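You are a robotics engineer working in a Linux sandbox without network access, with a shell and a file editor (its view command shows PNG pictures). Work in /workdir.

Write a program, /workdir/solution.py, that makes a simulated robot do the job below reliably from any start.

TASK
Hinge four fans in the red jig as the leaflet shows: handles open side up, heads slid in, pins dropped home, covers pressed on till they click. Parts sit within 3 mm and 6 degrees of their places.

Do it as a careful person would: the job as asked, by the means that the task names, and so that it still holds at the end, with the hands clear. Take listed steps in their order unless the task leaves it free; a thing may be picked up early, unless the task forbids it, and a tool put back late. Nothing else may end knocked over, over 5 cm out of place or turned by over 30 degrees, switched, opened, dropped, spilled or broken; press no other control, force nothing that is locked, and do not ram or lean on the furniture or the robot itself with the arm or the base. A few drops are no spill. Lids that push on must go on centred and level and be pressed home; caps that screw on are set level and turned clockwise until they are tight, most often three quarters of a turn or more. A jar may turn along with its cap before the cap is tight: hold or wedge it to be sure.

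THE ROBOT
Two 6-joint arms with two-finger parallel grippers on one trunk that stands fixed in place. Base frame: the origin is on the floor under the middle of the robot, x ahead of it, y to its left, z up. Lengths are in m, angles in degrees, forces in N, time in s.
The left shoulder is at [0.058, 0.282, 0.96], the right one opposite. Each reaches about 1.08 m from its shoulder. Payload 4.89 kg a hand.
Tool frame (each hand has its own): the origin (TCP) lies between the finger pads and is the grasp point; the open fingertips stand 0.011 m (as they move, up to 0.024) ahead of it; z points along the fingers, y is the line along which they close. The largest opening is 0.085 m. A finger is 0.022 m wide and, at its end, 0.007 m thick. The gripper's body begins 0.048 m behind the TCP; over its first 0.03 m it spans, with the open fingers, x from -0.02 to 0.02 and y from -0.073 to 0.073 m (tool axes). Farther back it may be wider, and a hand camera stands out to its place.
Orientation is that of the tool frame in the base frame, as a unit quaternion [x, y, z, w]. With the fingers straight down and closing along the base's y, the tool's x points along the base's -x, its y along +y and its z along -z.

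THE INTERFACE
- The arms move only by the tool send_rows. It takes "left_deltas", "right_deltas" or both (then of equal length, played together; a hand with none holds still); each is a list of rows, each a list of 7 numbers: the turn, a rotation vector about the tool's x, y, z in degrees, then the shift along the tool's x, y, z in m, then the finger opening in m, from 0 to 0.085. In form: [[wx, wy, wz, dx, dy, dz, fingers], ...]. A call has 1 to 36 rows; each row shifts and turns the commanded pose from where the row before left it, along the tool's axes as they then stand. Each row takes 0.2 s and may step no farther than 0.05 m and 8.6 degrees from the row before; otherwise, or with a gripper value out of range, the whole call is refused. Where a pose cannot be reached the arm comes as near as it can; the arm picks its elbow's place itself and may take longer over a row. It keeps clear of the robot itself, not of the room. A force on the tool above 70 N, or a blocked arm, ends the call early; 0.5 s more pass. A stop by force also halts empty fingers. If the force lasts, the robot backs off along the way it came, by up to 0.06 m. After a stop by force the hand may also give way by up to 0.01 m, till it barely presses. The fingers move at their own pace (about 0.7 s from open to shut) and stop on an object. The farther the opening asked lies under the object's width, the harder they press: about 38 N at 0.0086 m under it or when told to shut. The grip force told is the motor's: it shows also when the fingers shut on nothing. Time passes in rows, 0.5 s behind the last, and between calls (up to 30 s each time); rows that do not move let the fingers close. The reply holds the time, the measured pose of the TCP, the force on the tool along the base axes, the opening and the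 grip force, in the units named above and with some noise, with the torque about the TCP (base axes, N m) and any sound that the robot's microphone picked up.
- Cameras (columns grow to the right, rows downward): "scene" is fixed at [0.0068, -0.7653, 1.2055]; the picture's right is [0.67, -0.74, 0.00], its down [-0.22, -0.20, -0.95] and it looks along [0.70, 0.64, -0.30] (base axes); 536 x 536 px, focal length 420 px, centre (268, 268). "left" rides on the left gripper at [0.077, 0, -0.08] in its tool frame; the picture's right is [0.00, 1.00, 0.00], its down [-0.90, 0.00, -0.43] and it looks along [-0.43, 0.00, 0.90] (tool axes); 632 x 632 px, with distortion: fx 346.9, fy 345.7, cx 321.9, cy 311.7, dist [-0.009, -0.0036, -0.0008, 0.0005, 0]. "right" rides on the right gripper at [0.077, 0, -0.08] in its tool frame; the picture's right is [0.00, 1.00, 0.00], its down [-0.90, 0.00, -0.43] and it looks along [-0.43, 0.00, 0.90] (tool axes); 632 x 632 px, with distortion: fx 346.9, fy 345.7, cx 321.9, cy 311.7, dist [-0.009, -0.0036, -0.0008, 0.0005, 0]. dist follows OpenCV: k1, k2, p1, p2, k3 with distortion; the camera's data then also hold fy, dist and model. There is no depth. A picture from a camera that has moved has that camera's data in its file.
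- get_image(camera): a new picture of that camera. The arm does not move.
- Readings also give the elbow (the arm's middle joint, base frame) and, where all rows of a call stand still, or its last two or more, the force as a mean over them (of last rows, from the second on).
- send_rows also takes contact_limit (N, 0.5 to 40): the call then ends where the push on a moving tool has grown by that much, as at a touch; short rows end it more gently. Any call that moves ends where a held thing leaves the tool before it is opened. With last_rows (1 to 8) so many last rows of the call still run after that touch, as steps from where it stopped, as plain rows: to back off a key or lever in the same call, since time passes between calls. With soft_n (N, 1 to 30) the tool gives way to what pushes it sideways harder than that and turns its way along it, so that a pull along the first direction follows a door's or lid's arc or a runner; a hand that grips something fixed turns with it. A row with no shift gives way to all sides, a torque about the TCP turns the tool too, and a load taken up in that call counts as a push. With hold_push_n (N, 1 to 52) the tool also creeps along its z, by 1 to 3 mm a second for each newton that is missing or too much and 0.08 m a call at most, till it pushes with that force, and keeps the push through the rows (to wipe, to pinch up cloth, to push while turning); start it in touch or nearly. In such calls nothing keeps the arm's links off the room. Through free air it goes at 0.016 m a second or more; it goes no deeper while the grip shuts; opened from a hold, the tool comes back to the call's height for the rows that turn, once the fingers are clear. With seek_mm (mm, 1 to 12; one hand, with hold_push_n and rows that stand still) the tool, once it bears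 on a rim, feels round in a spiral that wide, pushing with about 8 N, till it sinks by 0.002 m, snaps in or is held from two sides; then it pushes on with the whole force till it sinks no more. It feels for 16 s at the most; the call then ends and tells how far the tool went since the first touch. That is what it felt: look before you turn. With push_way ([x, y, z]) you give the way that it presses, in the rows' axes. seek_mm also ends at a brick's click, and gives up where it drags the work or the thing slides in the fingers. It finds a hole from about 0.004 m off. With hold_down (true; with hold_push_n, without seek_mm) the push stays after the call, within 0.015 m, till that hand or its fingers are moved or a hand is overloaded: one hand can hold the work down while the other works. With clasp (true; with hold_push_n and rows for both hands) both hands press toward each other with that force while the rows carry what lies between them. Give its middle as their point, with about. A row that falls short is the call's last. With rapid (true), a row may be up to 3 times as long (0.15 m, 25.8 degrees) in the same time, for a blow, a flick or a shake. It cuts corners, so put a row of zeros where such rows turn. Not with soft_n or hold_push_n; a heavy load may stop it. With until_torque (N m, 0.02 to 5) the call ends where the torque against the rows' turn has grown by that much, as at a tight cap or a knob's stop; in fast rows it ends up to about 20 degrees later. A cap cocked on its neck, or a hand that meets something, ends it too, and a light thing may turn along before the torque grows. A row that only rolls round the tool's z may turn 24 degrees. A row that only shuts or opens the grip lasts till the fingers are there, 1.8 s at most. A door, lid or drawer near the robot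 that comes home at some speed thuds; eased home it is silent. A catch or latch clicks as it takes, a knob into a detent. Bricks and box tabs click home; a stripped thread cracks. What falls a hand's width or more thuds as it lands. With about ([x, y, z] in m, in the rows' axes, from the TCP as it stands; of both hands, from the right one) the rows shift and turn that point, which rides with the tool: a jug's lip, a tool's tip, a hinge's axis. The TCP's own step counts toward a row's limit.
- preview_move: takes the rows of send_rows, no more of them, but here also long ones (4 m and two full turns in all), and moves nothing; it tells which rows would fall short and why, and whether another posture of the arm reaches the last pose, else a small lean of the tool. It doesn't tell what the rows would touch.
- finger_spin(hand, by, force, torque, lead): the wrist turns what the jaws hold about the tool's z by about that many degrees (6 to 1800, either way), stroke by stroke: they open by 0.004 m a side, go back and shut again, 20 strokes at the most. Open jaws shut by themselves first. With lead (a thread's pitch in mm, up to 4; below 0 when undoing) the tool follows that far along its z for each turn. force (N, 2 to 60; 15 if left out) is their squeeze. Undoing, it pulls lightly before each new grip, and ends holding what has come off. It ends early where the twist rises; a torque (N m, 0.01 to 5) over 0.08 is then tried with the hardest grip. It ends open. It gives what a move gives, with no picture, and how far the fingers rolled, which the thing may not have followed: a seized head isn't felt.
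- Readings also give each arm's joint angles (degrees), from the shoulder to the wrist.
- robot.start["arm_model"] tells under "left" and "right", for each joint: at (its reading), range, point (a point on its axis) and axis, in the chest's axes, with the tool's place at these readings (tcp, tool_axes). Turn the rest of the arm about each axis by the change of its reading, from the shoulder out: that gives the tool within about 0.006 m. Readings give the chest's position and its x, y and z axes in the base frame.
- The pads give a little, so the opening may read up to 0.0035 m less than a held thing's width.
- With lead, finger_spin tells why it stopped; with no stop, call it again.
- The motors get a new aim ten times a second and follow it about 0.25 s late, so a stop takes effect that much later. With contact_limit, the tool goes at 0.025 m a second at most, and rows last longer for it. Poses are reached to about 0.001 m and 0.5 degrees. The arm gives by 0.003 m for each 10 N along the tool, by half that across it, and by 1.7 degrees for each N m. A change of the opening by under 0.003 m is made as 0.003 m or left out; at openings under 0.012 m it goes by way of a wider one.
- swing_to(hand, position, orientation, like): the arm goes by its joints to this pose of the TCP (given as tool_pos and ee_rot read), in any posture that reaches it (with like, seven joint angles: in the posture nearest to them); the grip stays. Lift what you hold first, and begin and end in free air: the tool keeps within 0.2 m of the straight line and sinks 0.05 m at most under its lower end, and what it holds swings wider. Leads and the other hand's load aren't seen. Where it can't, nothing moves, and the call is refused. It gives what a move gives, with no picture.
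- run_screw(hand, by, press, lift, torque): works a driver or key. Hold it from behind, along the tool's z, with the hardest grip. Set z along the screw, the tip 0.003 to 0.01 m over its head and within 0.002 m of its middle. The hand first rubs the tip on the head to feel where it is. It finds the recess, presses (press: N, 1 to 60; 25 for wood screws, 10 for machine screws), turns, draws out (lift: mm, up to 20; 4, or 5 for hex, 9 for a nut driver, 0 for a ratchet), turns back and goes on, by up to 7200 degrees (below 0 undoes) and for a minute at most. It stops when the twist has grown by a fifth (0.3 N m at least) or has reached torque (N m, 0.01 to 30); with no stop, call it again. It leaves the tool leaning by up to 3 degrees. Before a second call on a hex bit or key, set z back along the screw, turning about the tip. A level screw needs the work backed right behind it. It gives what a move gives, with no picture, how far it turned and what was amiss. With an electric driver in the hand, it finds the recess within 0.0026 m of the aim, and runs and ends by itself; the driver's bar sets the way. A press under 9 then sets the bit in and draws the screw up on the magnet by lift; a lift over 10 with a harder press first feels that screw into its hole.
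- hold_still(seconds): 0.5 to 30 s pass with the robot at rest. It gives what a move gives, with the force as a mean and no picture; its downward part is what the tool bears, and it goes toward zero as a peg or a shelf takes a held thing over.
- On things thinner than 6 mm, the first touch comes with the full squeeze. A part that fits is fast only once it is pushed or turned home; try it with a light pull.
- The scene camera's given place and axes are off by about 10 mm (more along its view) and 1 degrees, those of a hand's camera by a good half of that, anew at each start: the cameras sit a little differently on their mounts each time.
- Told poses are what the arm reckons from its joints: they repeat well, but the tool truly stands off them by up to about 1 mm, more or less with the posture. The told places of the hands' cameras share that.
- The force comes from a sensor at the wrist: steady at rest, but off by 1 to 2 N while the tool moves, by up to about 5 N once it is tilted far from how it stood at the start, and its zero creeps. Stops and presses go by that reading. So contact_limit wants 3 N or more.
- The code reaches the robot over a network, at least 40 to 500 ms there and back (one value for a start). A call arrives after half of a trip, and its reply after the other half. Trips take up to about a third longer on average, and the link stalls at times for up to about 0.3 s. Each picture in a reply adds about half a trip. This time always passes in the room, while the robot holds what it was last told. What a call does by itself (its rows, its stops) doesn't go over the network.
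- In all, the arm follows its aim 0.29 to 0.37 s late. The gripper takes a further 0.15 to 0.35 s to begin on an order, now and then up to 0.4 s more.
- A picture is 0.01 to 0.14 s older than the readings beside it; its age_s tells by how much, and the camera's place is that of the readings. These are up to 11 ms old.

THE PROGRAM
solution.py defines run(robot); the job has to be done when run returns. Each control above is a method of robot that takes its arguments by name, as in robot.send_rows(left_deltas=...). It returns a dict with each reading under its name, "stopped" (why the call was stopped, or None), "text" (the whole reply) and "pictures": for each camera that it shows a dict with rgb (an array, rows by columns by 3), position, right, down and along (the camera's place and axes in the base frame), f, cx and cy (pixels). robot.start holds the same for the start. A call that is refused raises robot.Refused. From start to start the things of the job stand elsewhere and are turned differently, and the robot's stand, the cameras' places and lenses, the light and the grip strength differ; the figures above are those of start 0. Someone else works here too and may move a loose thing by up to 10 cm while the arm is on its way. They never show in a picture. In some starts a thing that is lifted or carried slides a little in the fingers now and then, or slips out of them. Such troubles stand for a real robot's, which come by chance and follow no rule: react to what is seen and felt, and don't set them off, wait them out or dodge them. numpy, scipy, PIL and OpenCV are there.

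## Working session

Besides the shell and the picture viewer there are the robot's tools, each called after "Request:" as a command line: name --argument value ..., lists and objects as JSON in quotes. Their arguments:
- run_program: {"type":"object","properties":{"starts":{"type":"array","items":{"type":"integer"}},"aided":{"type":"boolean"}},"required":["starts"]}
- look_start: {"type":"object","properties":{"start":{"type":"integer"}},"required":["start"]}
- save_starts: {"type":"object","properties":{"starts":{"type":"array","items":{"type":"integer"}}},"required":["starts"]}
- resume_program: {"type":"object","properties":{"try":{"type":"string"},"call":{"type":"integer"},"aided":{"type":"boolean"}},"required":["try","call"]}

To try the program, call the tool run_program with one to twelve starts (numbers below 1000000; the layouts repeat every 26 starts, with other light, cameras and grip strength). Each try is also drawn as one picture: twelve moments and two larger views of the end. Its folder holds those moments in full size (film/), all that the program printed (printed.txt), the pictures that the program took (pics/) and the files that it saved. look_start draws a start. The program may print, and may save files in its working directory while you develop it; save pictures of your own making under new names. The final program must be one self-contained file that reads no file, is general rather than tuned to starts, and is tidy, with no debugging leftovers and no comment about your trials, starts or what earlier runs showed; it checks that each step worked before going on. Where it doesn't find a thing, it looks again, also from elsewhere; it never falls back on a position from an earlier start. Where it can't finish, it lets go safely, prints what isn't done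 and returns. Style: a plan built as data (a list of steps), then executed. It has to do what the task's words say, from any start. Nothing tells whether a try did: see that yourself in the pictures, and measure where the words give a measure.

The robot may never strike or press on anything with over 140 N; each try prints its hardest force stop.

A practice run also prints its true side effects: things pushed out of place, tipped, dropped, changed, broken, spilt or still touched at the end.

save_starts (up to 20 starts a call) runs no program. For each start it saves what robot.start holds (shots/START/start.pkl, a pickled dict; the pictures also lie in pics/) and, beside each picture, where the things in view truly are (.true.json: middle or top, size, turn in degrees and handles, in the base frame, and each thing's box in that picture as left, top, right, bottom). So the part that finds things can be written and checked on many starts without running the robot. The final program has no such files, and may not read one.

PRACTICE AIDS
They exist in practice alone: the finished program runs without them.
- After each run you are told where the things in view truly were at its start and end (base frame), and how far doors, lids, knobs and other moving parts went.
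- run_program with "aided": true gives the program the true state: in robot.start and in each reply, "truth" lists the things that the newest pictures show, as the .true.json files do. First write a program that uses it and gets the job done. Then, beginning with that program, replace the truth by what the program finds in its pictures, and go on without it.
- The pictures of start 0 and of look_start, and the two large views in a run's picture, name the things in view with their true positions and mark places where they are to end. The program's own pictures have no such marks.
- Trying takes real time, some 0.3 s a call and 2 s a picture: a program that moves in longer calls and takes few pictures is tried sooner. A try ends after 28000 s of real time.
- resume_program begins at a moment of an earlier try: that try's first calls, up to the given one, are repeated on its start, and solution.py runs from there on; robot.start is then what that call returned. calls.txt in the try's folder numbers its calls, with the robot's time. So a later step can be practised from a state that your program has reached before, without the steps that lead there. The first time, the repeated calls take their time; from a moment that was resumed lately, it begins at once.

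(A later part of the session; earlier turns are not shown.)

```bash
cd /workdir; sed -n 1040,1410p solution.py
```

```text
    face, size, turns = NONE, 10, [0]
    supply, height = (-125, 0, 70, 200), 36.0
    stand = [Box((-21, -16, -36), (21, 16, -18))]
    distance, slack, good = 210, (2, 2, 0.7, 1, 1, 1), 0.45
    rests = shift(z=3.5) @ turn(Y, -87), shift(z=PIN_LENGTH)
    holds = (holds([shift(z=-1.25)], 7, (13.5, 6, 2), both_ways(0, 8, 16, 30))
             + holds([shift(z=-2.5) @ turn(Y, 90)], 7, (5, 1.8), (0, 15, 28, 40, 52))
             + holds(grid(z=(-2.5, -9), pitch=[90]), 7, [0.7], [0])
             + holds(grid(z=(-15.5, -20, -25, -33), pitch=[90]), 4, (1.2, 0.3), both_ways(0, 10, 20))
             + holds(grid(y=(0, 5, -5, 8, -8), z=[-16], pitch=[90]) @ turn(Z, 90), PIN_LENGTH, [0.5], [0])
             + holds(grid(z=[-16], pitch=[90]) @ turn(Z, 90), PIN_LENGTH, [0.8], both_ways(4, 8)))
    seat, spins, most_drop = shift(HINGE_X, 0, HANDLE_TOP), sorted(range(-180, 180, 30), key=abs), 18.0
    entry, legs = shift(z=PIN_LENGTH + 7), (Leg(shift(z=PIN_LENGTH + 1.5), 6, 2), Leg(ORIGIN, 5, 2.5))
    nudges = (0, 0), (0, 0), (1.8, 0), (-1.8, 0), (3.6, 0), (-3.6, 0), (0, 1.8), (0, -1.8)
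    tolerance, creep, forces, press_from = (2, 2, 20, 8, 8, 360), (0.1, 0.2), (8, 20), 22

    @staticmethod
    def marks(x, y):
        return np.select([np.hypot(x, y) < 3.3, np.hypot(x, y) < 4.5, np.hypot(x, y) < 9], [1, 0, -0.2])

    @property
    def is_faint(self):
        """When it lies, its glint and its shadow blur its outline."""
        return abs(self.pose[2, 2]) < 0.8

    def starts(self):
        """In a tight place the hand leans a little about the shank."""
        return super().starts() + [Start(self.pose @ turn(Z, spin), 4.0, 2.0) for spin in both_ways(7, 12, 20)]

    @classmethod
    def stands(cls, parts):
        """The block lies along the row of pins."""
        x, y, _ = max((a.centre - b.centre for a, b in product(parts, parts)), key=np.linalg.norm, default=Y)
        along = turn(Z, np.degrees(np.arctan2(y, x)))
        return [box.moved(shift(*part.pose[:3, 3]) @ along) for part in parts for box in cls.stand]

    @staticmethod
    def is_genuine(pose, views, seats):
        """Shadows, print, white rims and empty holes have such outlines too. A standing pin shows steel on top only."""
        stands, cue = pose[2, 2] > 0.8, 'steel' if pose[2, 3] > 12 else 'glint'
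        points = apply(pose, np.outer(np.linspace(-1, 2 - PIN_LENGTH, 1 if stands else 15), Z))
        steel = []
        for view in views:
            pixels = view.project(points[None])
            worth = sample(view.layer(cue), pixels) * (stands | (sample(view.layer('red'), pixels) < 225))
            steel += list(worth[0, view.shows(points)])
        return sum(steel) > 0.3 * len(steel) and all(apart(pose, seat)[0] > 3.5 for seat in seats)

    @classmethod
    def head_first(cls, pose, views):
        """The pose of a lying pin, turned end for end if the pictures show it clearly wider at its tip."""
        axis, wider = apply(pose, np.outer(span(PIN_LENGTH / 2 + 3, 0.5), Z) + cls.middle), 0
        for view in views:
            side = unit(np.cross(pose[:3, 2], axis - view.pose[:3, 3]))
            steel = sample(view.layer('steel'), view.project(axis + np.multiply.outer(both_ways(2.8, 5.5), side)))
            wider = wider + view.shows(axis) * (steel[:2].mean(0) - steel[2:].mean(0)) / len(views)
        wider = uniform_filter(wider, 3)
        return pose @ about(cls.middle, turn(X, 180 * (wider[:15].max() > wider[-15:].max() + 0.1)))

    def slides(self, ways):
        """Drawn any way but lengthwise, it rolls or topples out from under the finger."""
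        return np.abs(unit(ways) @ self.pose[:3, 2]) > 0.9

    def plainest(self, pose):
        """The pin is round, so its x axis is set upwards when it lies and ahead when it stands."""
        x, y, _ = pose[0 if abs(pose[2, 2]) > 0.9 else 2, :3]
        return pose @ turn(Z, np.degrees(np.arctan2(y, x)))

    @staticmethod
    def shows_flush(view, seat):
        """Whether the hole at the seat is filled by a pin's head, with nothing lying round it."""
        points = apply(seat, np.array([arc(NONE, radius, 36)[0] for radius in (0.8, 1.6, 2.4, 6.5)]))
        grey, shown = sample(view.layer('grey'), view.project(points)), view.shows(points)
        if not shown[:-1].all():
            return False
        inside, round_it = grey[:-1], grey[-1, shown[-1]]
        white = np.median(round_it)
        return np.percentile(inside, 20) > 0.42 * white and round_it.min() > 0.7 * white

    def detours(self, end):
        """Along the front of the jig and up beside the lane, never over a handle's open slot."""
        beside = 0.0 if abs(end[1, 3]) < 90 else np.sign(end[1, 3]) * 172
        places = [(-85, self.pose[1, 3]), (-85, beside)] * int(self.pose[0, 3] < -66) + [(35, beside)]
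        return [[shift(*np.subtract(place, end[:2, 3])) @ end for place in places]]


class Cover(Part):
    name = 'cover'
    shape = outline = cover_shape()
    perches = [(shift(z=2), grid(span(42, 3), span(12, 2), yaw=span(24, 3))),
               *[(shift(y=30) @ turn(Z, yaw), grid(span(42, 6), span(51, 3), yaw=span(15, 3)))
                 for yaw in (60, 90, 120)]]
    hull, middle = lattice(shape, 14), (0, 0, -1.5)
    face, size, turns = NONE, 68, range(-90, 90, 5)
    supply, height = (-80, 330, 110, 180), 17.0
    stand = [Box((-48, -34, -17), (48, 34, -11)),
             Box((-48, -34, -17), (-28, 34, -3)), Box((28, -34, -17), (48, 34, -3))]
    distance, slack, good = 300, (3, 3, 0.7, 0.3, 0.3, 4), 0.75
    rests = shift(z=6),
    holds = (holds(grid((-26, 0, 26)), 20.4, (8.5, 5, 2.3), both_ways(0, 10, 22, 35))
             + holds(grid((-26, 0, 26), z=[-3], roll=[180]), 20.4, (5, 2.3), both_ways(0, 10, 22)))
    seat, tolerance, most_drop = shift(z=HANDLE_TOP + 3), (2, 1.5, 4, 6, 4, 2), 9.0
    seated_slack, forces, press_from = (2, 2, 2, 2, 2, 3), (30, 50), 10
    entry, legs = shift(0, -24, 20), (Leg(shift(z=20), 6, 2), Leg(shift(z=9), 6, 2), Leg(ORIGIN, 4, 2.6))

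    @staticmethod
    def marks(x, y):
        top = bar(x, y, -46, 46, 10.3)
        return np.select([top < 0, top < 2, top < 10], [1, 0, -1])

    @staticmethod
    def is_genuine(pose, views, seats):
        """A bare handle has the same outline, but its slot shows dark along the middle."""
        points = apply(pose, [[(x, y, -1.5) for x in both_ways(*range(20, 47, 3))] for y in (0, 6.5, -6.5)])
        ratios = []
        for view in views:
            middle, *sides = sample(view.layer('grey'), view.project(points)) + 1
            ratios += list((middle / np.max(sides, 0))[view.shows(points).all(0)])
        return len(ratios) > 0 and np.percentile(ratios, 25) > 0.78

    def sits_in(self, seat):
        """With its rib in the handle's slot it may lie well short of its place, and can be slid there."""
        return super().sits_in(seat @ shift(np.clip((inverse(seat) @ self.pose)[0, 3], -30, 0)))

    def plainest(self, pose):
        return pose @ turn(Z, 180 * (pose[:3, 0] @ self.pose[:3, 0] < 0))


KINDS = Handle, Head, Pin, Cover


# ---------------------------------------------------------------------------- finding things

def spot_jig(views):
    """Where the red plate roughly lies, or None."""
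    sheet = Sheet((800, -100, 12), 500, 700, 5.0)
    votes = sum((2 * red - 1) * seen for red, seen in (sheet.laid(view, 'redness') for view in views))
    x, y = np.meshgrid(span(250, sheet.cell), span(250, sheet.cell))
    half = (PLATE.high - PLATE.low) / 2
    edge = np.maximum(np.abs(x) - half[0], np.abs(y) - half[1])
    pattern = np.select([edge < 0, edge < 25], [1, -1]).astype(np.float32)
    tries = [(cv2.minMaxLoc(cv2.filter2D(np.sign(votes), -1, rotated(pattern, yaw))), yaw) for yaw in span(40, 2)]
    (_, best, _, (column, row)), yaw = max(tries, key=lambda t: t[0][1])
    if best < 0.5 * np.abs(pattern).sum():
        return None
    return shift(*sheet.points[row, column, :2]) @ turn(Z, yaw) @ shift(-PLATE.low[0] - half[0])


def fit_jig_roughly(view):
    """The jig in one picture, where it may be a finger's width off the origin."""
    pose = hunt(JIG, ORIGIN, [view], grid(span(18, 3), span(18, 3), span(16, 8), yaw=span(3, 1.5)), 3.0)
    pose = hunt(JIG, pose, [view], grid(span(4, 2), span(3, 1.5), span(6, 3), span(1, 1), span(1, 1), span(1, 0.5)))
    return fit(JIG, pose, [view], (20, 20, 20, 2, 2, 4), (5, 4, 3, 2, 1.5, 1.5))


def jig_and_mount(sights):
    """The jig's pose, and the error in how the camera sits on the hand, that agree best with the jig's fits."""
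    seen = [(view.told, inverse(view.pose) @ found.pose) for view, found in sights]

    def misfit(x):
        jig = apply(frame(x[:3], x[3:6]), PLATE.corners)
        gaps = [apply(told @ frame(x[6:9], x[9:]) @ pose, PLATE.corners) - jig for told, pose in seen]
        return np.r_[np.ravel(gaps), 0.05 * x[6:], jig[0, 2]]

    return frames(least_squares(misfit, np.zeros(12), loss='soft_l1', f_scale=0.5).x.reshape(2, 6))


def calibrate(arm, views):
    """Find how the camera truly sits on the hand, as that which makes the jig stand still in all pictures.

    The clearest pictures give a first answer, from which the jig is fitted anew in all of them.
    """
    fits = [fit_jig_roughly(view) for view in views]
    for least_count, least_score in ((3, 0.77), (5, 0.7)):
        sights = [(view, found) for view, found in zip(views, fits) if found.score > least_score]
        if len(sights) < least_count:
            return False
        pose, arm.mount_error = jig_and_mount(sights)
        fits = [fit(JIG, pose, [view], (20, 20, 20, 2, 2, 4), (4, 3, 2, 1.5, 1.5)) for view in views]
    jig = fit(JIG, pose, views, (5, 5, 5, 1, 1, 1), (2, 1.5, 1.5))
    if jig.score > 0.7:
        arm.reckon_from(jig.pose)
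    return jig.score > 0.7


def likely_places(kind, views, area, count):
    """Poses, the best first, at which the pictures show something like the kind's marks."""
    x, y, half_x, half_y = area
    cell = 1.0 if kind.size < 30 else 1.5
    sheet = Sheet((x, y, kind.height + kind.face[2]), half_x + kind.size, half_y + kind.size, cell)
    layers = [sheet.laid(view, 'grey') for view in views]
    picture = sum(np.sqrt(grey) * seen for grey, seen in layers) / np.maximum(sum(seen for _, seen in layers), 1)
    picture = picture.astype(np.float32)
    axis = cell * span(round(kind.size / cell), 1)
    pattern = kind.marks(*np.meshgrid(axis, axis)).astype(np.float32)
    best, best_turn = np.zeros_like(picture), np.zeros_like(picture)
    for yaw in kind.turns:
        turned = rotated(pattern, yaw)
        weights = np.abs(turned) / np.abs(turned).sum()
        mean, square = cv2.filter2D(picture, -1, weights), cv2.filter2D(picture ** 2, -1, weights)
        signed = turned / np.abs(turned).sum() - weights * turned.sum() / np.abs(turned).sum()
        likeness = cv2.filter2D(picture, -1, signed) / np.sqrt(np.maximum(square - mean ** 2, 0) + 1.0)
        best_turn[likeness > best] = yaw
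        best = np.maximum(best, likeness)
    best[(np.abs(sheet.points[..., :2] - (x, y)) > (half_x, half_y)).any(-1)] = 0
    places = []
    while len(places) < count and best.max() > 0.3:
        row, column = np.unravel_index(best.argmax(), best.shape)
        face = shift(*sheet.points[row, column]) @ turn(Z, best_turn[row, column])
        places.append(face @ shift(*-np.array(kind.face)))
        cv2.circle(best, (int(column), int(row)), int(14 / cell), 0, -1)
    return places


def find_parts(kind, views, area):
    """The parts of a kind that the pictures show laid out in the area, the surest first."""
    fits = [kind.fitted(pose, views) for pose in likely_places(kind, views, area, 14)]
    parts = []
    for found in sorted(fits, key=lambda found: -found.score):
        part = kind(found.pose)
        is_new = all(np.linalg.norm(part.centre - other.centre) > 0.9 * kind.holds[0].width for other in parts)
        if found.score > kind.good and is_new and PLATE.distance(part.centre * (1, 1, 0)) > 5:
            parts.append(part)
    return parts


def find_in_hand(part, view, gap, lean):
    """The fit of a part between the pads. Mostly it has only slid and pitched a little, unless taken with a lean."""
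    closing = view.tool[:3, 1]
    ahead = unit(np.cross(closing, Z))
    pads = view.tool @ shift(z=fingertip(gap) - 8)
    pads[:3, :3] = np.column_stack([ahead, closing, np.cross(ahead, closing)])
    (aside, pitch), depth = part.creep, part.holds[0].width + 8
    square, askew = (aside, 0.5, 4, 1.5, pitch, 1), (aside, 2, 4, 5, pitch, 1)
    slack, near = square, grid(span(aside, aside), z=np.arange(-depth, 4, 1.5), pitch=span(3 * pitch, 0.6 * pitch))
    if abs(lean) > 3:
        slack, near = askew, grid(span(3, 3), span(4, 1), span(6, 2), span(abs(lean), abs(lean) / 10), span(4, 4))

    def fitted(moves, slack):
        pivot = inverse(part.pose) @ pads
        guess = hunt(part.shape, part.pose, [view], pivot @ moves @ inverse(pivot))
        return fit(part.shape, guess, [view], slack, (5, 3, 2, 1.5, 1.5), pivot=inverse(guess) @ pads)

    same, slid = fitted(grid(), slack), fitted(near, slack)
    found = slid if slid.score * slid.count > 1.12 * same.score * same.count else same
    if found.score > 0.88 or part.shiny:
        return found
    # A part that shows few edges fits in many places, so it is not sought far off.
    far = grid(span(36, 3), z=np.arange(-depth - 8, 12, 2), pitch=span(48, 4))
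    other = fitted(far, askew) if found.count > 50 else fitted(grid(), askew[:5] + (4,))
    return other if other.score > max(0.88, found.score + 0.1) and other.merit > found.merit else found


class Cloud:
    """A block of space whose cells tell how much they look like a kind of part, over all pictures that show them."""

    def __init__(self, kind, views, target, masks, solids):
        self.kind, cell = kind, kind.cell
        axes = target[0] + span(64 * cell, cell), target[1] + span(64 * cell, cell), np.arange(-2, 54) * cell
        self.points = np.stack(np.meshgrid(*axes, indexing='ij'), -1)
        total, count = 0.1, 0.5
        for view in views:
            free, pixels = view.free_of(masks), view.project(self.points.reshape(len(self.points), -1, 3))
            total, count = total + sample(view.layer(kind.cue) * free, pixels), count + sample(free, pixels)
        self.values = (total / count).reshape(self.points.shape[:3])
        for box in solids:
            block = tuple(map(slice, self.index(box.corners.min(0)), self.index(box.corners.max(0)) + 1))
            inside = box.distance(self.points[block].reshape(-1, 3)) < -1
            self.values[block][inside.reshape(self.values[block].shape)] = 0
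        self.values[[0, -1]] = self.values[:, [0, -1]] = self.values[..., -1] = 0.2
        self.skin, self.halo = (np.vstack([box.moved(shift(*-np.array(kind.middle)), out * cell).lattice(step * cell)
                                           for box in kind.shape.solids]) for out, step in ((-0.3, 5.5), (2.6, 8)))
        self.halo = self.halo[room_round((self.halo + kind.middle)[:, None], 0.0, kind.shape.solids) > cell]

    def index(self, points):
        cells = ((points - self.points[0, 0, 0]) / self.kind.cell + 0.5).astype(int)
        return np.clip(cells, 0, np.array(self.values.shape) - 1)

    def worth(self, poses, weight):
        """For each pose of the part's middle: how much it looks like the part on its skin, less that just outside."""
        skin, halo = (self.values[tuple(self.index(apply(poses, points)).T)].mean(0)
                      for points in (self.skin, self.halo))
        return skin - weight * halo

    def likely_poses(self, rng, count=8, seeds=40000):
        """Random poses, most of them near the ways in which the part rests, each bettered by trial."""
        kind = self.kind
        chances = np.maximum(self.values - uniform_filter(self.values, 31), 1e-3).astype(float).ravel() ** 4
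        tilts = rng.normal(size=(seeds, 3)) * (1, 1, 0) * rng.choice([0, 10, 40], (seeds, 1))
        rests = rng.choice(grid(yaw=range(360)), seeds) @ rng.choice(kind.rests, seeds)
        poses = frames(np.c_[0 * tilts, tilts]) @ rests
        poses[:, :3, 3] = rng.choice(self.points.reshape(-1, 3), seeds, p=chances / chances.sum())
        poses = poses[np.argsort(-self.worth(poses, 0.6))[:300]]
        for size in np.geomspace(6, 1, 150):
            steps = rng.normal(0, size, (len(poses), 6)) * rng.random((len(poses), 6)) ** 2
            tried = poses @ frames(steps * np.repeat([0.6 * kind.cell, 4], 3))
            better = self.worth(tried, 0.25) > self.worth(poses, 0.25)
            poses[better] = tried[better]
        chosen = []
        for pose in poses[np.argsort(-self.worth(poses, 0.6))]:
            gaps = (apart(pose, other) for other in chosen)
            if len(chosen) < count and all(way > 5 * kind.cell or 25 < angle < 155 for way, angle in gaps):
                chosen.append(pose)
        return [pose @ shift(*-np.array(kind.middle)) for pose in chosen]


def settled(kind, pose, solids):
    """The pose close by in which the part rests on what is under it."""
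    middle = apply(pose, kind.middle)
    solids = [box for box in solids if box.distance(middle) < 50]

    def moved(x):
        return about(middle, frame(x[:3], x[3:])) @ pose

    def misfit(x):
        room = room_round(apply(moved(x), kind.hull)[:, None], 0.0, solids)
        return np.r_[8 * np.minimum(room, 0), (x + (0, 0, 12, 0, 0, 0)) * (1, 1, 0.25, 0.05, 0.05, 1)]

    return moved(least_squares(misfit, np.zeros(6), diff_step=0.01).x)


def find_stray(part, views, target, known, fixed, rng):
    """The pose of a part of this kind that lies anyhow near the target and is none of those known, or None."""
    kind = type(part)
    boxes = [box for other in known for box in other.boxes()]
    screens = [box.moved(ORIGIN, out) for some, out in ((boxes, 0.5), (fixed, -0.6))
               for box in some if box.distance(target) < 200]
    others = [other.centre for other in known if isinstance(other, kind)]
    seats = [other.pose @ kind.seat for other in known if isinstance(other, Handle) and other.lane is not None]

    def is_new(pose):
        return all(np.linalg.norm(apply(pose, kind.middle) - centre) > 3 for centre in others)

    def is_above_ground(pose):
        points = apply(pose, kind.hull)
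        return (points[:, 2] - PLATE.high[2] * (PLATE.distance(points * (1, 1, 0) + Z) < -0.5)).min() > -4

    def is_good(found):
        is_dull = kind is Pin and found.pose[2, 2] > 0.9
        return found.count > 70 and found.score > kind.good - 0.1 * is_dull and is_above_ground(found.pose)

    def ranked(poses):
        fits = [fit(kind.outline, pose, views, (8, 8, 8, 15, 15, 15), (6, 4, 3, 2, 1.5, 1.5), screens,
                    levelled(pose, kind.middle)) for pose in poses]
        fits = [found for found in fits if is_new(found.pose) and kind.is_genuine(found.pose, views, seats)]
        return sorted(fits, key=lambda found: -found.merit)

    if kind is Pin:
        for seat in filter(is_new, seats):
            if sum(Pin.shows_flush(view, seat) for view in views) > 0.7 * len(views):
                return seat
    masks = [box.moved(ORIGIN, 1.5) for box in boxes + BOLTS + SURROUNDINGS[1:]]
    guesses = Cloud(kind, views, target, masks, boxes + fixed).likely_poses(rng) + [part.pose]
    guesses += [hunt(kind.outline, seat @ perch, views, moves, 1.0) for seat in seats for perch, moves in kind.perches]
    fits = ranked([found.pose @ twin for found in ranked(guesses)[:4] for twin in about(kind.middle, kind.twins)])
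    best = next(filter(is_good, fits), None)
    if best is None or kind is not Pin:
        return best and best.pose
    # The glint makes a lying pin seem higher than it is, and the dull shank tells little of a standing one's lean.
    if best.pose[2, 2] < 0.9:
        return settled(kind, Pin.head_first(best.pose, views), boxes + fixed)
    upright = fit(kind.outline, shift(*best.pose[:3, 3]), views, (3, 3, 3, 0.1, 0.1, 0.1), (2, 1.5), screens)
    return upright.pose if upright.merit > best.merit - 25 else best.pose


# ---------------------------------------------------------------------------- choosing a carry

BACK_OFF, LIFT = 45.0, 30.0     # the straight way onto a part, and up with it
SEAT, SPOT, MEETING = range(3)  # where a carry ends: in the seat, on a free spot of the bench, at the other hand
DETOUR_COSTS = 0.0, 6.0, 15.0
MEETING_POINT = -20, 220, 165
```

```bash
cd /workdir; sed -n 1410,1790p solution.py
```

```text
MEETING_POINT = -20, 220, 165

Take = namedtuple('Take', 'cost arm part start hold')
End = namedtuple('End', 'cost sort pose')
Drag = namedtuple('Drag', 'cost arm tool way on_top')


def tightness(spare, room):
    """A cost that grows as reach and room run short, endless where they run out."""
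    spare, room = np.maximum(spare, 0), np.maximum(room, 0)
    cost = 1.5 * np.exp(-spare / 15) + 10 * np.exp(-spare / 2) + 3 * np.exp(-room / 2.5) + 10 * np.exp(-room / 0.6)
    return np.where((spare > 0) & (room > 0), cost, np.inf)


def strain(arm, tools, balls, obstacles, most_lean=78):
    """For each tool pose the cost of coming to it along the fingers and of leaving it upwards."""
    spare, room = np.zeros((2, len(tools)))
    stages = tools, tools @ shift(z=-BACK_OFF), shift(z=LIFT) @ tools
    able = leaning(tools) < most_lean
    spare[able] = np.min([arm.posture(poses[able]).spare for poses in stages], 0)
    able = spare > 0
    for poses in stages[:2]:
        found = arm.clearance(poses[able], balls, obstacles)
        room[able] = found if poses is tools else np.minimum(room[able], found)
        able = room > 0
    return tightness(spare, room) + (leaning(tools) / 35) ** 2 + (1 + tools[:, 0, 0]) / 8


def strains(arm, tools, gaps, obstacles):
    """The same for a table of tool poses with an opening for each column."""
    costs = np.zeros(tools.shape[:2])
    for gap in set(gaps):
        same = gaps == gap
        found = strain(arm, tools[:, same].reshape(-1, 4, 4), hand_balls(gap), obstacles)
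        costs[:, same] = found.reshape(len(tools), -1)
    return costs


def tools_at(poses, holds):
    """A table of tool poses, a row for each pose of the part and a column for each hold; and the widths."""
    tools = np.reshape(poses, (-1, 1, 4, 4)) @ np.array([hold.pose for hold in holds])
    return tools, np.array([hold.width for hold in holds])


def drop_height(kind, seat, hold):
    """How far above its seat a part has to be let go for the fingertips to stay off the handle."""
    lowest = apply(seat @ hold.pose, hold.tips)[:, 2].min()
    return max(POCKET_FLOOR + HANDLE_TOP + 1 - lowest, 0) if kind.most_drop else 0.0


@cache
def clashes(hold, kind):
    """While one hand has the part by this hold: the cost of each of the kind's holds for the other."""
    boxes = [box.moved(hold.pose) for play in (0, PLAY) for box in hand_boxes(hold.width + play)]
    facing = np.array([other.pose[:3, 2] @ hold.pose[:3, 2] < 0.25 for other in kind.holds])
    balls, room = np.array([other.sweep for other in kind.holds])[facing], np.zeros(len(facing))
    room[facing] = room_round(balls[..., :3], balls[..., 3], boxes)
    return tightness(np.inf, room - 1)


def ways_to_take(arms, part, fixed, neighbours):
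    """For each arm and each way to come at the part, the cost of every hold.

    None may pinch a neighbour too, and those like one that has missed the part cost more.
    """
    ways, obstacles = [], fixed + neighbours + part.boxes()
    doubts = np.array([sum((hold.width == miss.width) + 3 * (hold is miss) for miss in part.missed)
                       for hold in part.holds])
    shut = np.array([hold.balls() for hold in part.holds])
    for start in part.starts():
        tools, widths = tools_at(start.pose, part.holds)
        points = apply(start.pose, shut[..., :3].reshape(-1, 3)).reshape(len(shut), -1, 3)
        extra = np.where(room_round(points, shut[..., 3], neighbours) > 0.3, start.dislike + doubts, np.inf)
        ways += [(arm, start, strains(arm, tools, widths + start.play, obstacles)[0] + extra) for arm in arms]
        if len(ways) == len(arms) and min(costs.min() for _, _, costs in ways) < 1.5:
            break
    return ways


def fingertips_at(spots):
    """Tool poses, turned and leaning in many ways, with the middle of the shut fingertips at each spot."""
    leans = np.vstack([grid(roll=both_ways(15, 28) + [0], pitch=(0, 20, -20)), grid(pitch=both_ways(38, 48))])
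    turns = grid(yaw=range(0, 360, 30))[:, None] @ leans @ DOWN
    return np.array([shift(*spot) @ turns @ shift(z=-fingertip(0)) for spot in spots]).reshape(-1, 4, 4)


def shifting_tools(part, way, on_top):
    """Tool poses from which the shut fingertips move the part along the way: on top of it, or close behind it."""
    points, balls = apply(part.pose, part.hull), hand_balls(0)
    tips = balls[balls[:, 2] > 0]

    def room(tools, balls=tips):
        return room_round(apply(tools, balls[:, :3]), balls[:, 3], part.boxes())

    if on_top:
        tops = points[points[:, 2] > points[:, 2].max() - 2]
        tools = fingertips_at(tops[np.linspace(0, len(tops) - 1, 7).astype(int)] + 1.5 * Z)
        tools = (tools[:, None] @ grid((0, 8, -8), (0, 4.5, -4.5))).reshape(-1, 4, 4)
        for _ in range(3):
            tools[:, 2, 3] += np.maximum(1 - room(tools), 0)
        # They have to bear on the part even if they slip a little.
        for slip in both_ways(5):
            tools = tools[room(shift(*slip * unit(way) - 3 * Z) @ tools) < -0.7]
    else:
        back, side = -unit(way), unit(np.cross(way, Z))
        rear = ((points - part.centre) @ back)[np.abs((points - part.centre) @ side) < 12].max()
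        tools = fingertips_at([part.centre + (rear + gap) * back + aside * side
                               for gap in (6, 9, 12, 15) for aside in (0, 5, -5)])
        tools[:, 2, 3] += points[:, 2].min() + 1 - (apply(tools, tips[:, :3])[..., 2] - tips[:, 3]).min(1)
    gaps = room(tools, balls)
    return tools[(gaps > 1 - on_top) & (gaps < 5)]


def drag_costs(arms, part, ways, obstacles):
    """For each way the cost of moving the part along it: less where it ends in free room and is easy to grip."""
    points = apply(part.pose, part.hull)
    walls = [box for box in obstacles if box.corners[:, 2].max() > points[:, 2].min() + 1.5]
    room = np.array([room_round(points + share * ways[:, None], 0.0, walls) for share in np.linspace(0, 1, 12)])
    free = (room.min(0) > min(room[0, 0], 1) - 1) & (points[:, 0].min() + ways[:, 0] > BENCH_EDGE + 40)
    overhead = room_round(part.centre + 45 * Z + ways[:, None], 20.0, walls)
    holds = sorted(part.holds, key=lambda hold: leaning(part.pose @ hold.pose))[:75:3]
    tools, widths = tools_at([shift(*way) @ part.pose for way in ways], holds)
    gripping = np.min([strains(arm, tools, widths + PLAY, obstacles) for arm in arms], (0, 2), initial=20)
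    return np.where(free, np.linalg.norm(ways, axis=1) / 20 - room[-1] / 2 - overhead / 2 + gripping, np.inf)


def best_drag(arms, part, obstacles):
    """How to move a part into freer room, or None. Drawing it and pushing it are favoured by turns."""
    ways = np.vstack([arc(NONE, length, 48)[0] for length in (9, 15, 30, 50, 80)])
    costs, balls, rng = drag_costs(arms, part, ways, obstacles), hand_balls(0), np.random.default_rng(part.drags)

    def choices(on_top):
        fitting = np.where(part.slides(ways) | (not on_top), costs, np.inf) + 20 * (on_top == part.drags % 2)
        for index in np.argsort(fitting)[:np.isfinite(fitting).sum():2]:
            tools = rng.permutation(shifting_tools(part, ways[index], on_top))[:1200 // (1 + part.drags // 2)]
            for arm in arms * (len(tools) > 0):
                along = [strain(arm, shift(*share * ways[index]) @ tools, balls, obstacles) for share in (0, 0.5, 1)]
                totals = np.max(along, 0) + fitting[index]
                if totals.min() < np.inf:
                    yield Drag(totals.min(), arm, tools[totals.argmin()], ways[index], on_top)

    drags = [drag for on_top in (True, False) for drag in islice(choices(on_top), 8)]
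    return min(drags, key=lambda drag: drag.cost, default=None)


class Ways:
    """The ways of a kind of part to one seat: straight there, or taken anew from the bench or the other hand."""

    def __init__(self, arms, kind, seat, obstacles):
        self.arms, self.kind, self.seat, self.obstacles = arms, kind, seat, obstacles
        self.ends, self.tables, self.rest = [], [], {}
        self.allow_more()

    def other(self, arm):
        return self.arms[arm is self.arms[0]]

    def poses(self, sort):
        """The poses of the part at which a carry of this sort may end."""
        kind = self.kind
        if sort == SEAT:
            return self.seat @ grid(yaw=kind.spins)
        if sort == MEETING:
            turns = Rotation.random(1200, random_state=0).as_rotvec(degrees=True)
            return shift(*MEETING_POINT) @ frames(np.c_[0 * turns, turns]) @ shift(*-np.array(kind.middle))
        poses = shift(20, 260) @ grid(span(135, 27), span(216, 27), yaw=range(0, 360, 30)) @ kind.rests[0]
        points = apply(poses, kind.hull)
        room = room_round(points, 0.0, [box for box in self.obstacles if box.corners[:, 2].max() > 1])
        poses = poses[(room > 16) & (points[..., 0].min(1) > BENCH_EDGE + 50)]
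        return np.random.default_rng(0).permutation(poses)[:250]

    def table(self, sort, arm, holds, fall=0.0):
        """The cost of being there: a row for each end of this sort, a column for each hold."""
        kind, (tools, widths) = self.kind, tools_at(self.ends[sort], holds)
        if sort == SPOT:
            far = np.linalg.norm((self.ends[sort] - self.seat)[:, :2, 3], axis=1, keepdims=True)
            return strains(arm, shift(z=fall) @ tools, widths + PLAY, self.obstacles) + far / 400
        if sort == SEAT:
            drops = np.array([drop_height(kind, self.seat, hold) for hold in holds])
            lifts = np.array([shift(z=drop + 3 * (drop > 0)) for drop in drops])
            costs = [strains(arm, move @ tools, widths + PLAY, self.obstacles) for move in (lifts, kind.entry)]
            too_high = np.where(drops > 1.3 * kind.most_drop, np.inf, np.maximum(drops - kind.most_drop, 0) ** 2 / 2)
            return np.max(costs, 0) + np.abs(kind.spins)[:, None] / 50 + too_high
        # At a meeting each arm keeps to its own side.
        costs, facing = np.full(tools.shape[:2], np.inf), -arm.side * tools[..., 1, 2] > 0.45
        body = hand_balls(OPEN)[hand_balls(OPEN)[:, 3] > 20]
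        middle = Box((-900, 0, 0), (900, -arm.side * 900, 900), shift(y=MEETING_POINT[1] - arm.side * 50))
        costs[facing] = strain(arm, tools[facing], body, self.obstacles + [UNSEEN, middle], 100) / 3
        return costs

    def onward(self, sort, arm, holds):
        """The cost of all that follows, for the same rows and columns."""
        if sort == SEAT:
            return 0.0
        if sort == SPOT:
            anew = np.hstack([self.tables[sort][each] + self.rest[each] for each in self.arms])
            return anew.min(1, keepdims=True) + DETOUR_COSTS[sort]
        anew = self.tables[sort][self.other(arm)] + self.rest[self.other(arm)]
        return np.stack([(anew + clashes(hold, self.kind)).min(1) for hold in holds], 1) + DETOUR_COSTS[sort]

    def allow_more(self):
        """Reckon with one more sort of end, and find anew what each hold costs from its grip to the seat."""
        sort, holds = len(self.ends), self.kind.holds
        self.ends.append(self.poses(sort))
        self.tables.append({arm: self.table(sort, arm, holds) for arm in self.arms})
        for _ in range(sort + 1):
            totals = {arm: np.vstack([tables[arm] + self.onward(k, arm, holds) for k, tables in enumerate(self.tables)])
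                      for arm in self.arms}
            self.rest = {arm: totals[arm].min(0) + [hold.dislike for hold in holds] for arm in self.arms}

    def cheapest(self, choices):
        """The best of the choices, with more sorts of end allowed as long as they may pay. None if all are endless."""
        best = min(choices(), key=lambda choice: choice.cost)
        if len(self.ends) <= MEETING and best.cost > DETOUR_COSTS[len(self.ends)] * 1.3 + 4:
            self.allow_more()
            return self.cheapest(choices)
        return best if best.cost < np.inf else None

    def best_take(self, parts, fixed, neighbours):
        """Which of the parts to take next, and how. The nearest goes first, so that none is carried over another."""
        nearest = min(apart(part.pose, self.seat)[0] for part in parts)
        ways = [(part, arm, start, costs + (apart(part.pose, self.seat)[0] - nearest) / 80) for part in parts
                for arm, start, costs in ways_to_take(self.arms, part, fixed, neighbours(part)) if costs.min() < np.inf]

        def choices():
            for part, arm, start, costs in ways:
                totals = costs + self.rest[arm]
                yield Take(totals.min(), arm, part, start, part.holds[totals.argmin()])

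        return self.cheapest(choices) if ways else None

    def best_end(self, arm):
        """Where to bring the part as the arm now holds it."""
        def choices():
            for sort, poses in enumerate(self.ends):
                totals = (self.table(sort, arm, [arm.hold], fall=4) + self.onward(sort, arm, [arm.hold]))[:, 0]
                yield End(totals.min(), sort, poses[totals.argmin()])

        return self.cheapest(choices)

    def best_handover(self, giver):
        """How the other hand best takes the part that the giver holds out."""
        arm, part = self.other(giver), giver.load
        nearest = np.abs(self.ends[MEETING] - part.pose)[:, :3, :3].sum((1, 2)).argmin()
        totals = self.tables[MEETING][arm][nearest] + self.rest[arm] + clashes(giver.hold, self.kind)
        if totals.min() < np.inf:
            return Take(totals.min(), arm, part, Start(part.pose, PLAY, 0.0), part.holds[totals.argmin()])
        return None


# ---------------------------------------------------------------------------- the job

# Viewpoints end in a yaw and a tilt; before these stands the distance, or the aim in half sizes of the supply.
JIG_VIEWS = (300, 0, 0), (270, 0, 30), (260, 45, 10), (250, -40, -12), (260, -45, 30), (250, -90, 5), (250, -130, 10)
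SURVEY_VIEWS = ((0.15, -0.25, 0, 5), (-0.15, 0.25, 0, -10), (0.5, 0, -30, 15), (-0.5, 0, 30, -15),
                (0, 0.9, 0, 0), (0, -0.9, 0, 0))
SEARCH_VIEWS = (0, -20), (0, 15), (70, 8), (-70, 8), (140, 0), (-140, 0), (35, -5), (-35, -5)


class Job:
    """What is known of the bench, and the steps that the arms can take there."""

    def __init__(self, robot):
        self.arms = self.right, self.left = Arm(robot, 'right'), Arm(robot, 'left')
        self.fixed, self.parts, self.done = [], [], set()
        self.random = np.random.default_rng(0)

    def part_boxes(self, margin=0.0, but=None):
        return [box for part in self.parts if part is not but and not part.lost for box in part.boxes(margin)]

    def things(self, but=None):
        """What lies on the bench."""
        return self.fixed + self.part_boxes(but=but or self.right.load or self.left.load)

    def obstacles(self, arm):
        """What an arm has to keep clear of."""
        others = [box for other in self.arms if other is not arm for box in other.boxes()]
        return self.fixed + self.part_boxes(but=arm.load) + others

    def loose(self, kind):
        return [part for part in self.parts if isinstance(part, kind) and part.lane is None and not part.lost]

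    def mounted(self, kind, lane):
        return next((part for part in self.parts if isinstance(part, kind) and part.lane == lane), None)

    def seat(self, kind, lane):
        """Where the part of this kind belongs in the lane."""
        if not all(self.mounted(earlier, lane) for earlier in KINDS[:KINDS.index(kind)]):
            raise Trouble('the lane is not ready for it')
        return shift(0, lane, POCKET_FLOOR) if kind is Handle else self.mounted(Handle, lane).pose @ kind.seat

    def lose(self, part, reason):
        """Note that a part is not where it was thought to be. Gives the trouble to raise."""
        self.done -= {step for step in self.done if step[1:] == (type(part), part.lane)}
        part.lane, part.lost, part.searches = None, True, 0
        return Trouble(f'the {part.name} {reason}')

    def make_way(self, arm):
        for other in self.arms:
            if other is not arm and other.load is None and not sits(other.pose, other.home, 20, 20):
                other.travel(other.home, self.obstacles(other))

    def go(self, arm, goal, detours=()):
        """Take one arm to the goal, with the other out of its way."""
        self.make_way(arm)
        arm.travel(goal, self.obstacles(arm), detours)
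        if arm.load is not None:
            self.check_grip(arm)

    # ------------------------------------------------------------------------ looking round

    def look_from(self, arm, pose):
        """A list of the picture from this pose; empty if there is no room for the hand there."""
        self.make_way(arm)
        arm.gap, obstacles = OPEN, self.obstacles(arm)
        if arm.clearance(pose[None], arm.bulk(), obstacles + [UNSEEN])[0] < ROOM or not arm.route(pose, obstacles):
            return []
        self.go(arm, pose)
        return [arm.look()]

    def park(self):
        for arm in self.arms:
            arm.travel(arm.home, self.things())

    def find_jig(self):
        views = []
        for x, y in ((620, -170), (640, -400), (640, 60), (500, -170)):
            views += self.look_from(self.right, shift(x, y, 360) @ pointing())
            jig = spot_jig(views)
            if jig is not None:
                for arm in self.arms:
                    arm.reckon_from(jig)
                self.fixed = SURROUNDINGS + JIG.solids + BOLTS
                return
        raise Trouble('the jig is not to be seen')

    def measure_jig(self, name):
        arm, views = getattr(self, name), []
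        arm.look()
        for nearer in (0, 30):
            for distance, yaw, tilt in JIG_VIEWS:
                target = np.array([20, arm.side * 50, 10])
                views += self.look_from(arm, arm.viewpoint(target, distance - nearer, arm.side * yaw, tilt))
            if calibrate(arm, views):
                return
        raise Trouble(f'the {name} camera does not show the jig well')

    def arm_over(self, y):
        return self.left if y > LANES[0] + 60 else self.right

    def survey(self, kind):
        """Find the parts of a kind where they are laid out, from more places and farther afield while some lack."""
        x, y, half_x, half_y = kind.supply
        arm, views, found = self.arm_over(y), [], []
        for count, (dx, dy, yaw, tilt) in enumerate(SURVEY_VIEWS):
            target = np.array([x + dx * half_x, y + dy * half_y, kind.height])
            views += self.look_from(arm, arm.viewpoint(target, kind.distance, yaw, tilt))
            if len(views) >= 2:
                wider = 100 * (count > 2)
                found = find_parts(kind, views, (x, y, half_x + wider, half_y + wider))[:len(LANES)]
                if len(found) == len(LANES):
                    break
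        self.fixed = self.fixed + kind.stands(found)
        missing = [kind(shift(x, y, kind.height)) for _ in LANES[len(found):]]
        self.parts += found + missing
        for part in missing:
            self.lose(part, 'is not with the others')

    def see(self, part, *views, slack=None, screens=()):
        """Bring the part's pose up to date.

        One picture changes nothing about a faint part, and one doubtful picture nothing about a mounted part.
        """
        if part.is_faint and len(views) == 1:
            return
        found = part.refitted(views, self.part_boxes(0.5, part) + JIG.screens + list(screens), slack)
        is_doubtful = found.score < part.good or (found.count < 40 and not sits(found.pose, part.pose, 2, 2))
        if part.lane is not None and len(views) == 1 and is_doubtful:
            return
        if found.score > 0.8 * part.good:
            part.pose = found.pose
        elif found.count >= 20 * len(views):
```

```bash
cd /workdir; sed -n 1790,2160p solution.py
```

```text
        elif found.count >= 20 * len(views):
            raise self.lose(part, 'is not where it was')

    def see_seated(self, part, lane, *views):
        self.see(part, *views, slack=part.seated_slack)
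        if not part.sits_in(self.seat(type(part), lane)):
            raise self.lose(part, 'does not lie in its seat')

    def look_round(self, target, distance, follow_up=True):
        """Look at a place from several sides: note which parts are gone from there, and find those that are lost.

        One that is found off to the side counts only once it has been found again from close by.
        """
        arm, views = self.arm_over(target[1]), []
        for yaw, tilt in SEARCH_VIEWS:
            if len(views) < 5:
                views += self.look_from(arm, arm.viewpoint(target, distance, yaw, tilt))
        if len(views) < 3:
            return
        nearest_first = sorted(self.parts, key=lambda part: np.linalg.norm(part.centre - target))
        for part in nearest_first:
            if not part.lost and np.linalg.norm(part.centre - target) < 0.55 * distance:
                with suppress(Trouble):
                    if part.lane is None:
                        self.see(part, *views)
                    elif not self.mounted(Pin, part.lane):
                        self.see_seated(part, part.lane, *views)
        lost = [part for part in nearest_first if part.lost]
        for kind in KINDS * 2:
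            for part in [part for part in lost if part.lost and isinstance(part, kind)]:
                known = [other for other in self.parts if not other.lost]
                pose = find_stray(part, views, target, known, self.fixed, self.random)
                if pose is None:
                    break
                part.pose, part.lost, part.astray = part.plainest(pose), False, True
        for part in lost * follow_up:
            if not part.lost and np.linalg.norm((part.centre - target)[:2]) > 0.2 * part.distance:
                part.lost = True
                self.look_round(np.r_[part.centre[:2], target[2]], part.distance, False)

    def search(self, part):
        """Look for a lost part round the place where it was last known, then farther and farther off."""
        step, last = 100 * part.cell, part.centre[:2]
        places = product(np.arange(BENCH_EDGE + step / 2, 230, step), span(500, step))
        part.searches += 1
        for x, y in [last] + sorted(places, key=lambda place: np.linalg.norm(place - last)):
            if part.lost:
                self.look_round(np.array([max(x, BENCH_EDGE + 50), y, 15]), part.distance)

    def find_lost(self, kind):
        """Search for every part that is lost, and once more for one of this kind if no other is left."""
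        for part in self.parts * 2:
            if part.lost and part.searches < 1 + (isinstance(part, kind) and not self.loose(kind)):
                self.search(part)

    # ------------------------------------------------------------------------ handling

    def back_off(self, arm, opening, distance=BACK_OFF):
        """Open the fingers and draw them back."""
        arm.load = None
        arm.set_fingers(opening)
        arm.slide(arm.drawn_in(arm.aim @ shift(z=-distance)), rest=2)

    def let_go(self, arm, distance=BACK_OFF):
        if arm.load.most_drop:
            arm.set_fingers(arm.hold.width + 2)
        self.back_off(arm, arm.hold.width + PLAY, distance)

    def grip(self, take, giver=None):
        """Come to the part, see it once more, and shut the fingers on it."""
        arm, part, hold, planned = take.arm, take.part, take.hold, take.part.pose
        arm.gap = opening = hold.width + take.start.play
        self.go(arm, take.start.pose @ hold.pose @ shift(z=-BACK_OFF - 20 * bool(giver)))
        if giver is None:
            self.see(part, arm.look())
        else:
            self.see(part, arm.look(), slack=(2, 2, 2, 1, 1, 1), screens=giver.boxes())
        if not sits(part.pose, planned, 5, 8):
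            raise Trouble(f'the {part.name} has moved')
        tool = part.pose @ inverse(planned) @ take.start.pose @ hold.pose
        untouched = arm.slide(tool @ shift(z=-28)) and arm.slide(tool, step=5, rest=1, contact_limit=8)
        if sits(arm.aim, tool, 3.5, 3):
            # For a thin part, the fingertips feel their way down to what it lies on.
            deeper = shift(z=-4.5) @ tool
            room = arm.clearance(deeper[None], hand_balls(opening), self.things(part))[0]
            if untouched and hold.shallow and room < -1:
                arm.slide(deeper, step=1, rest=1, contact_limit=3)
            arm.set_fingers(hold.width - 9)
            if arm.has_grip() and 0.75 * hold.width < arm.width < opening - min(take.start.play - 1.5, 6):
                arm.load, arm.hold, arm.taken_at = part, Hold(hold.pose @ inverse(tool) @ arm.aim, hold.width), tool
                return
        self.back_off(arm, opening)
        part.missed.append(hold)
        raise self.lose(part, 'did not come between the fingers')

    def check_grip(self, arm):
        arm.load.pose = arm.pose @ inverse(arm.hold.pose)
        if not arm.has_grip():
            raise Trouble(f'the {arm.load.name} has slipped out of the fingers')

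    def take(self, take, seat):
        """Grip the part, lift it and see how it sits in the fingers."""
        arm, part = take.arm, take.part
        self.grip(take)
        lean = twist(inverse(part.pose) @ take.start.pose)[3]
        if sits(part.pose, seat, 22, 20):
            arm.slide(shift(part.entry[0, 3]) @ arm.aim, step=4, contact_limit=8)
        if not arm.slide(shift(z=LIFT) @ arm.aim, step=10, rest=2):
            raise Trouble(f'the {part.name} did not come up with the hand')
        self.measure_load(arm, arm.look(), lean)

    def measure_load(self, arm, view, lean=0.0):
        """See that the part is still held, and how it now sits between the pads."""
        self.check_grip(arm)
        part = arm.load
        if part.is_faint:
            return
        found = find_in_hand(part, view, arm.width, lean)
        if found.score > 0.5:
            arm.hold, part.pose = Hold(inverse(found.pose) @ view.tool, arm.hold.width), found.pose
        elif not part.shiny:
            raise Trouble(f'the {part.name} is not to be seen in the fingers')

    def carry(self, arm, pose, detours=()):
        """Bring the load to the pose and see how it is then held. Gives the picture."""
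        self.go(arm, pose @ arm.hold.pose, [np.array(detour) @ arm.hold.pose for detour in detours])
        view = arm.look()
        self.measure_load(arm, view)
        return view

    def ease(self, arm, pose, force=6.0):
        """Move the load gently to the pose, or until it touches. Gives the way that is left."""
        way = unit((pose - arm.load.pose)[:3, 3])
        arm.slide(pose @ arm.hold.pose, step=4, rest=1, contact_limit=force)
        self.check_grip(arm)
        return (pose - arm.load.pose)[:3, 3] @ way

    def set_down(self, arm, pose):
        self.carry(arm, shift(z=14) @ pose)
        self.ease(arm, shift(z=-1.5) @ pose)
        arm.load.pose = pose
        self.let_go(arm)

    def hand_over(self, giver, pose, ways):
        self.carry(giver, pose)
        take = ways.best_handover(giver)
        if take is None:
            raise Trouble(f'the other hand cannot get at the {giver.load.name}')
        self.grip(take, giver)
        self.let_go(giver, BACK_OFF + 25)
        self.measure_load(take.arm, take.arm.look())
        return take.arm

    def bear_down(self, arm, tool, force, start, way=NONE):
        """Come down from start above the tool pose with the fingers shut, press and move along the way.

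        Gives the height above the pose that was reached.
        """
        arm.gap = 0.0
        self.go(arm, shift(z=start) @ tool)
        arm.slide(shift(z=-5) @ tool, step=3, contact_limit=4)
        arm.slide(shift(*way) @ arm.aim, step=4, rest=9, hold_push_n=force, push_way=list(map(float, -tool[2, :3])))
        height = arm.pose[2, 3] - tool[2, 3]
        arm.slide(arm.drawn_in(shift(*way + BACK_OFF * Z) @ tool), rest=2)
        return height

    def press(self, point, force, start, way=NONE):
        """Press down on a point and move along the way. Gives the arm and the height reached."""
        tools = np.array([shift(*point) @ pointing(yaw, tilt) @ shift(-8 * (tilt > 0), 0, -fingertip(0))
                          for yaw in (0, 40, -40) for tilt in (0, 8, 16, 24)])
        costs = np.array([strain(arm, shift(z=start) @ tools, hand_balls(0), self.things())
                          + 2 * sits(arm.pose, arm.home, 20, 20) for arm in self.arms])
        row, column = np.unravel_index(costs.argmin(), costs.shape)
        return self.arms[row], self.bear_down(self.arms[row], tools[column], force, start, way)

    def push(self, arm, tool, way):
        """Come down to the tool pose with the fingers shut, and move along the way unless something holds them up."""
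        arm.gap = 0.0
        self.go(arm, shift(z=20) @ tool)
        arm.slide(tool, step=3, rest=1, contact_limit=4)
        arm.slide(shift(*way) @ arm.aim, step=3, rest=1, contact_limit=6)
        arm.slide(arm.drawn_in(shift(z=BACK_OFF) @ arm.aim), rest=2)

    def drag(self, part):
        """Move a part that cannot be gripped towards freer room, if there is a way. It then has to be found again."""
        drag = best_drag(self.arms, part, self.things(part))
        part.drags += 1
        if drag is None:
            return
        if drag.on_top:
            self.bear_down(drag.arm, drag.tool, 5, 20, drag.way)
        else:
            self.push(drag.arm, drag.tool, drag.way)
        part.pose = shift(*drag.way) @ part.pose
        raise self.lose(part, 'had to be moved into the open')

    def put_down(self, arm):
        """Lower the load as it is held, where it was taken or on the nearest free place, and let it go."""
        if np.linalg.norm((arm.pose - arm.taken_at)[:2, 3]) > 10:
            balls, here = arm.bulk(), arm.aim.copy()
            here[:2, 3] = 0
            lowest = (apply(here, balls[:, :3])[:, 2] - balls[:, 3]).min()
            tools = grid(np.arange(-100, 160, 20), span(480, 20), [14 - lowest]) @ here
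            costs = strain(arm, tools, balls + (0, 0, 0, 8), self.things(), 120)
            costs += np.linalg.norm((tools - arm.aim)[:, :2, 3], axis=1) / 100
            # The load may hang lower than it is thought to.
            goal, obstacles = shift(z=25) @ tools[costs.argmin()], self.obstacles(arm)
            raised = obstacles + [box.moved(shift(z=30)) for box in obstacles]
            if costs.min() < np.inf and (way := arm.route(goal, raised) or arm.route(goal, obstacles)):
                arm.play(way, rest=2)
        if arm.has_grip():
            arm.slide(shift(z=-LIFT - 20) @ arm.aim, step=4, rest=1, contact_limit=5)

    def recover(self):
        """After a step that failed: free the hands. What they held has to be found again."""
        for arm in self.arms:
            if arm.load is not None:
                arm.set_fingers(arm.gap)
                if arm.has_grip():
                    self.put_down(arm)
                arm.load.pose = arm.pose @ inverse(arm.hold.pose)
                self.lose(arm.load, 'was let go')
                self.let_go(arm)

    # ------------------------------------------------------------------------ mounting a part

    def insert(self, arm, seat):
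        """Move the load along its legs into the seat. If it jams, take it out again and give False."""
        part, passed = arm.load, [arm.aim]
        drop = drop_height(part, seat, arm.hold)
        for leg in part.legs:
            offset = shift(z=max(drop - leg.offset[2, 3], 0) if drop else 0) @ leg.offset
            if self.ease(arm, offset @ seat, leg.force) > leg.short:
                for pose in passed[::-1]:
                    arm.slide(pose, step=6, rest=1)
                self.check_grip(arm)
                return False
            passed.append(arm.aim)
        return True

    def seat_load(self, arm, end, lane):
        """Hold the part before its seat, measure both in one picture, put it in and let it go."""
        part, handle = arm.load, self.mounted(Handle, lane)
        spin = inverse(self.seat(type(part), lane)) @ end
        for nudge in part.nudges:
            view = self.carry(arm, part.entry @ end, part.detours(part.entry @ end))
            if handle is None:
                seen = fit(JIG, ORIGIN, [view], (1, 1, 0.5, 0.1, 0.1, 0.2), (3, 2, 1.5), self.part_boxes(1.0)).pose
            else:
                seen = ORIGIN
                self.see(handle, view)
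            seat = seen @ self.seat(type(part), lane)
            if self.insert(arm, seat @ spin @ shift(*nudge)):
                self.let_go(arm)
                part.pose = seat
                return
        raise Trouble(f'the {part.name} does not go in')

    def choose(self, kind, seat):
        """Which part to take for the seat, one that is astray first, and its ways there."""
        loose = self.loose(kind)
        for stray in [part for part in loose if part.astray] + [None] * any(not part.astray for part in loose):
            if stray and len(stray.missed) >= 3 * (stray.drags + 1):
                self.drag(stray)
            ways = Ways(self.arms, kind, seat, self.things(stray))
            take = ways.best_take([stray] if stray else [part for part in loose if not part.astray], self.fixed,
                                  lambda part: self.part_boxes(but=part))
            if take:
                return ways, take
            if stray and stray.drags < 6:
                self.drag(stray)
        raise Trouble(f'no loose {kind.name} is within reach')

    def bring(self, kind, lane):
        """Get a loose part into its seat, taking it anew on the way if need be. Gives the part and the arm."""
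        seat = self.seat(kind, lane)
        for _ in range(5):
            ways, take = self.choose(kind, seat)
            self.take(take, seat)
            arm, end = take.arm, ways.best_end(take.arm)
            for _ in range(2):
                if end and end.sort == MEETING:
                    arm = self.hand_over(arm, end.pose, ways)
                    end = ways.best_end(arm)
            if not end or end.sort == MEETING:
                raise Trouble(f'the {kind.name} cannot be brought to the lane as it is held')
            if end.sort == SEAT:
                self.seat_load(arm, end.pose, lane)
                return take.part, arm
            self.set_down(arm, end.pose)
        raise Trouble(f'no {kind.name} gets to the lane')

    def mount(self, kind, lane):
        """Bring a part into its seat in the lane, unless one has fallen there, and see that it lies well."""
        self.find_lost(kind)
        seat = self.seat(kind, lane)
        part = next((part for part in self.loose(kind) if part.sits_in(seat)), None)
        if part is None:
            part, arm = self.bring(kind, lane)
            if kind is not Pin:
                view = arm.look()
                if kind is not Handle:
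                    self.see(self.mounted(Handle, lane), view)
                self.see_seated(part, lane, view)
        part.lane, part.astray = lane, False

    def press_home(self, kind, lane):
        """Press a pin until it is flush, or a cover until it clicks."""
        part, seat = self.mounted(kind, lane), self.seat(kind, lane)
        if part is None:
            raise Trouble(f'no {kind.name} lies in the lane')
        short = (inverse(part.pose) @ seat)[0, 3]
        for force in kind.forces:
            if kind is Cover and short > 1.6:
                self.press(part.pose[:3, 3], 5, kind.press_from, (short + 3) * X)
            short = 2.0
            arm, height = self.press(seat[:3, 3], force, kind.press_from)
            if kind is Pin:
                view = arm.look()
                self.see(self.mounted(Handle, lane), view)
                home = height < 1.5 and Pin.shows_flush(view, self.seat(kind, lane))
            else:
                home = any(sound in each.heard for each in self.arms for sound in ('snap', 'click'))
            if home:
                part.pose = self.seat(kind, lane)
                self.right.heard = self.left.heard = ''
                return
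        raise self.lose(part, 'does not go home')


# ---------------------------------------------------------------------------- the plan

LOOKING = [
    (Job.find_jig,),
    (Job.measure_jig, 'right'), (Job.survey, Pin), (Job.survey, Head),
    (Job.measure_jig, 'left'), (Job.survey, Cover), (Job.survey, Handle),
]
MOUNTING = [
    *[(Job.mount, Handle, lane) for lane in LANES[::-1]],
    *[(Job.mount, Head, lane) for lane in LANES],
    *[(action, Pin, lane) for lane in LANES for action in (Job.mount, Job.press_home)],
    *[(action, Cover, lane) for lane in LANES[::-1] for action in (Job.mount, Job.press_home)],
]
PLAN = LOOKING + MOUNTING + [(Job.park,)]


def tries_allowed(step):
    """Fewer for pressing, so that a part that will not go home is found again and left in its seat."""
    return 6 if step[0] is Job.press_home else 14


def run(robot):
    """Take the first step that is not done and has a try to spare, until none is left. Mount nothing unseen."""
    job, tries, reasons = Job(robot), Counter(), {}
    while steps := [step for step in PLAN if step not in job.done and tries[step] < tries_allowed(step)
                    and (step not in MOUNTING or job.done >= set(LOOKING))]:
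        step = action, *arguments = steps[0]
        tries[step] += 1
        try:
            action(job, *arguments)
            job.done.add(step)
        except (Trouble, robot.Refused) as trouble:
            reasons[step] = trouble
            with suppress(Trouble, robot.Refused):
                job.recover()
    for step in PLAN:
        if step not in job.done:
            words = [getattr(word, '__name__', word) for word in step]
            print('Not done:', *words, '-', reasons.get(step, 'not reached'))
```

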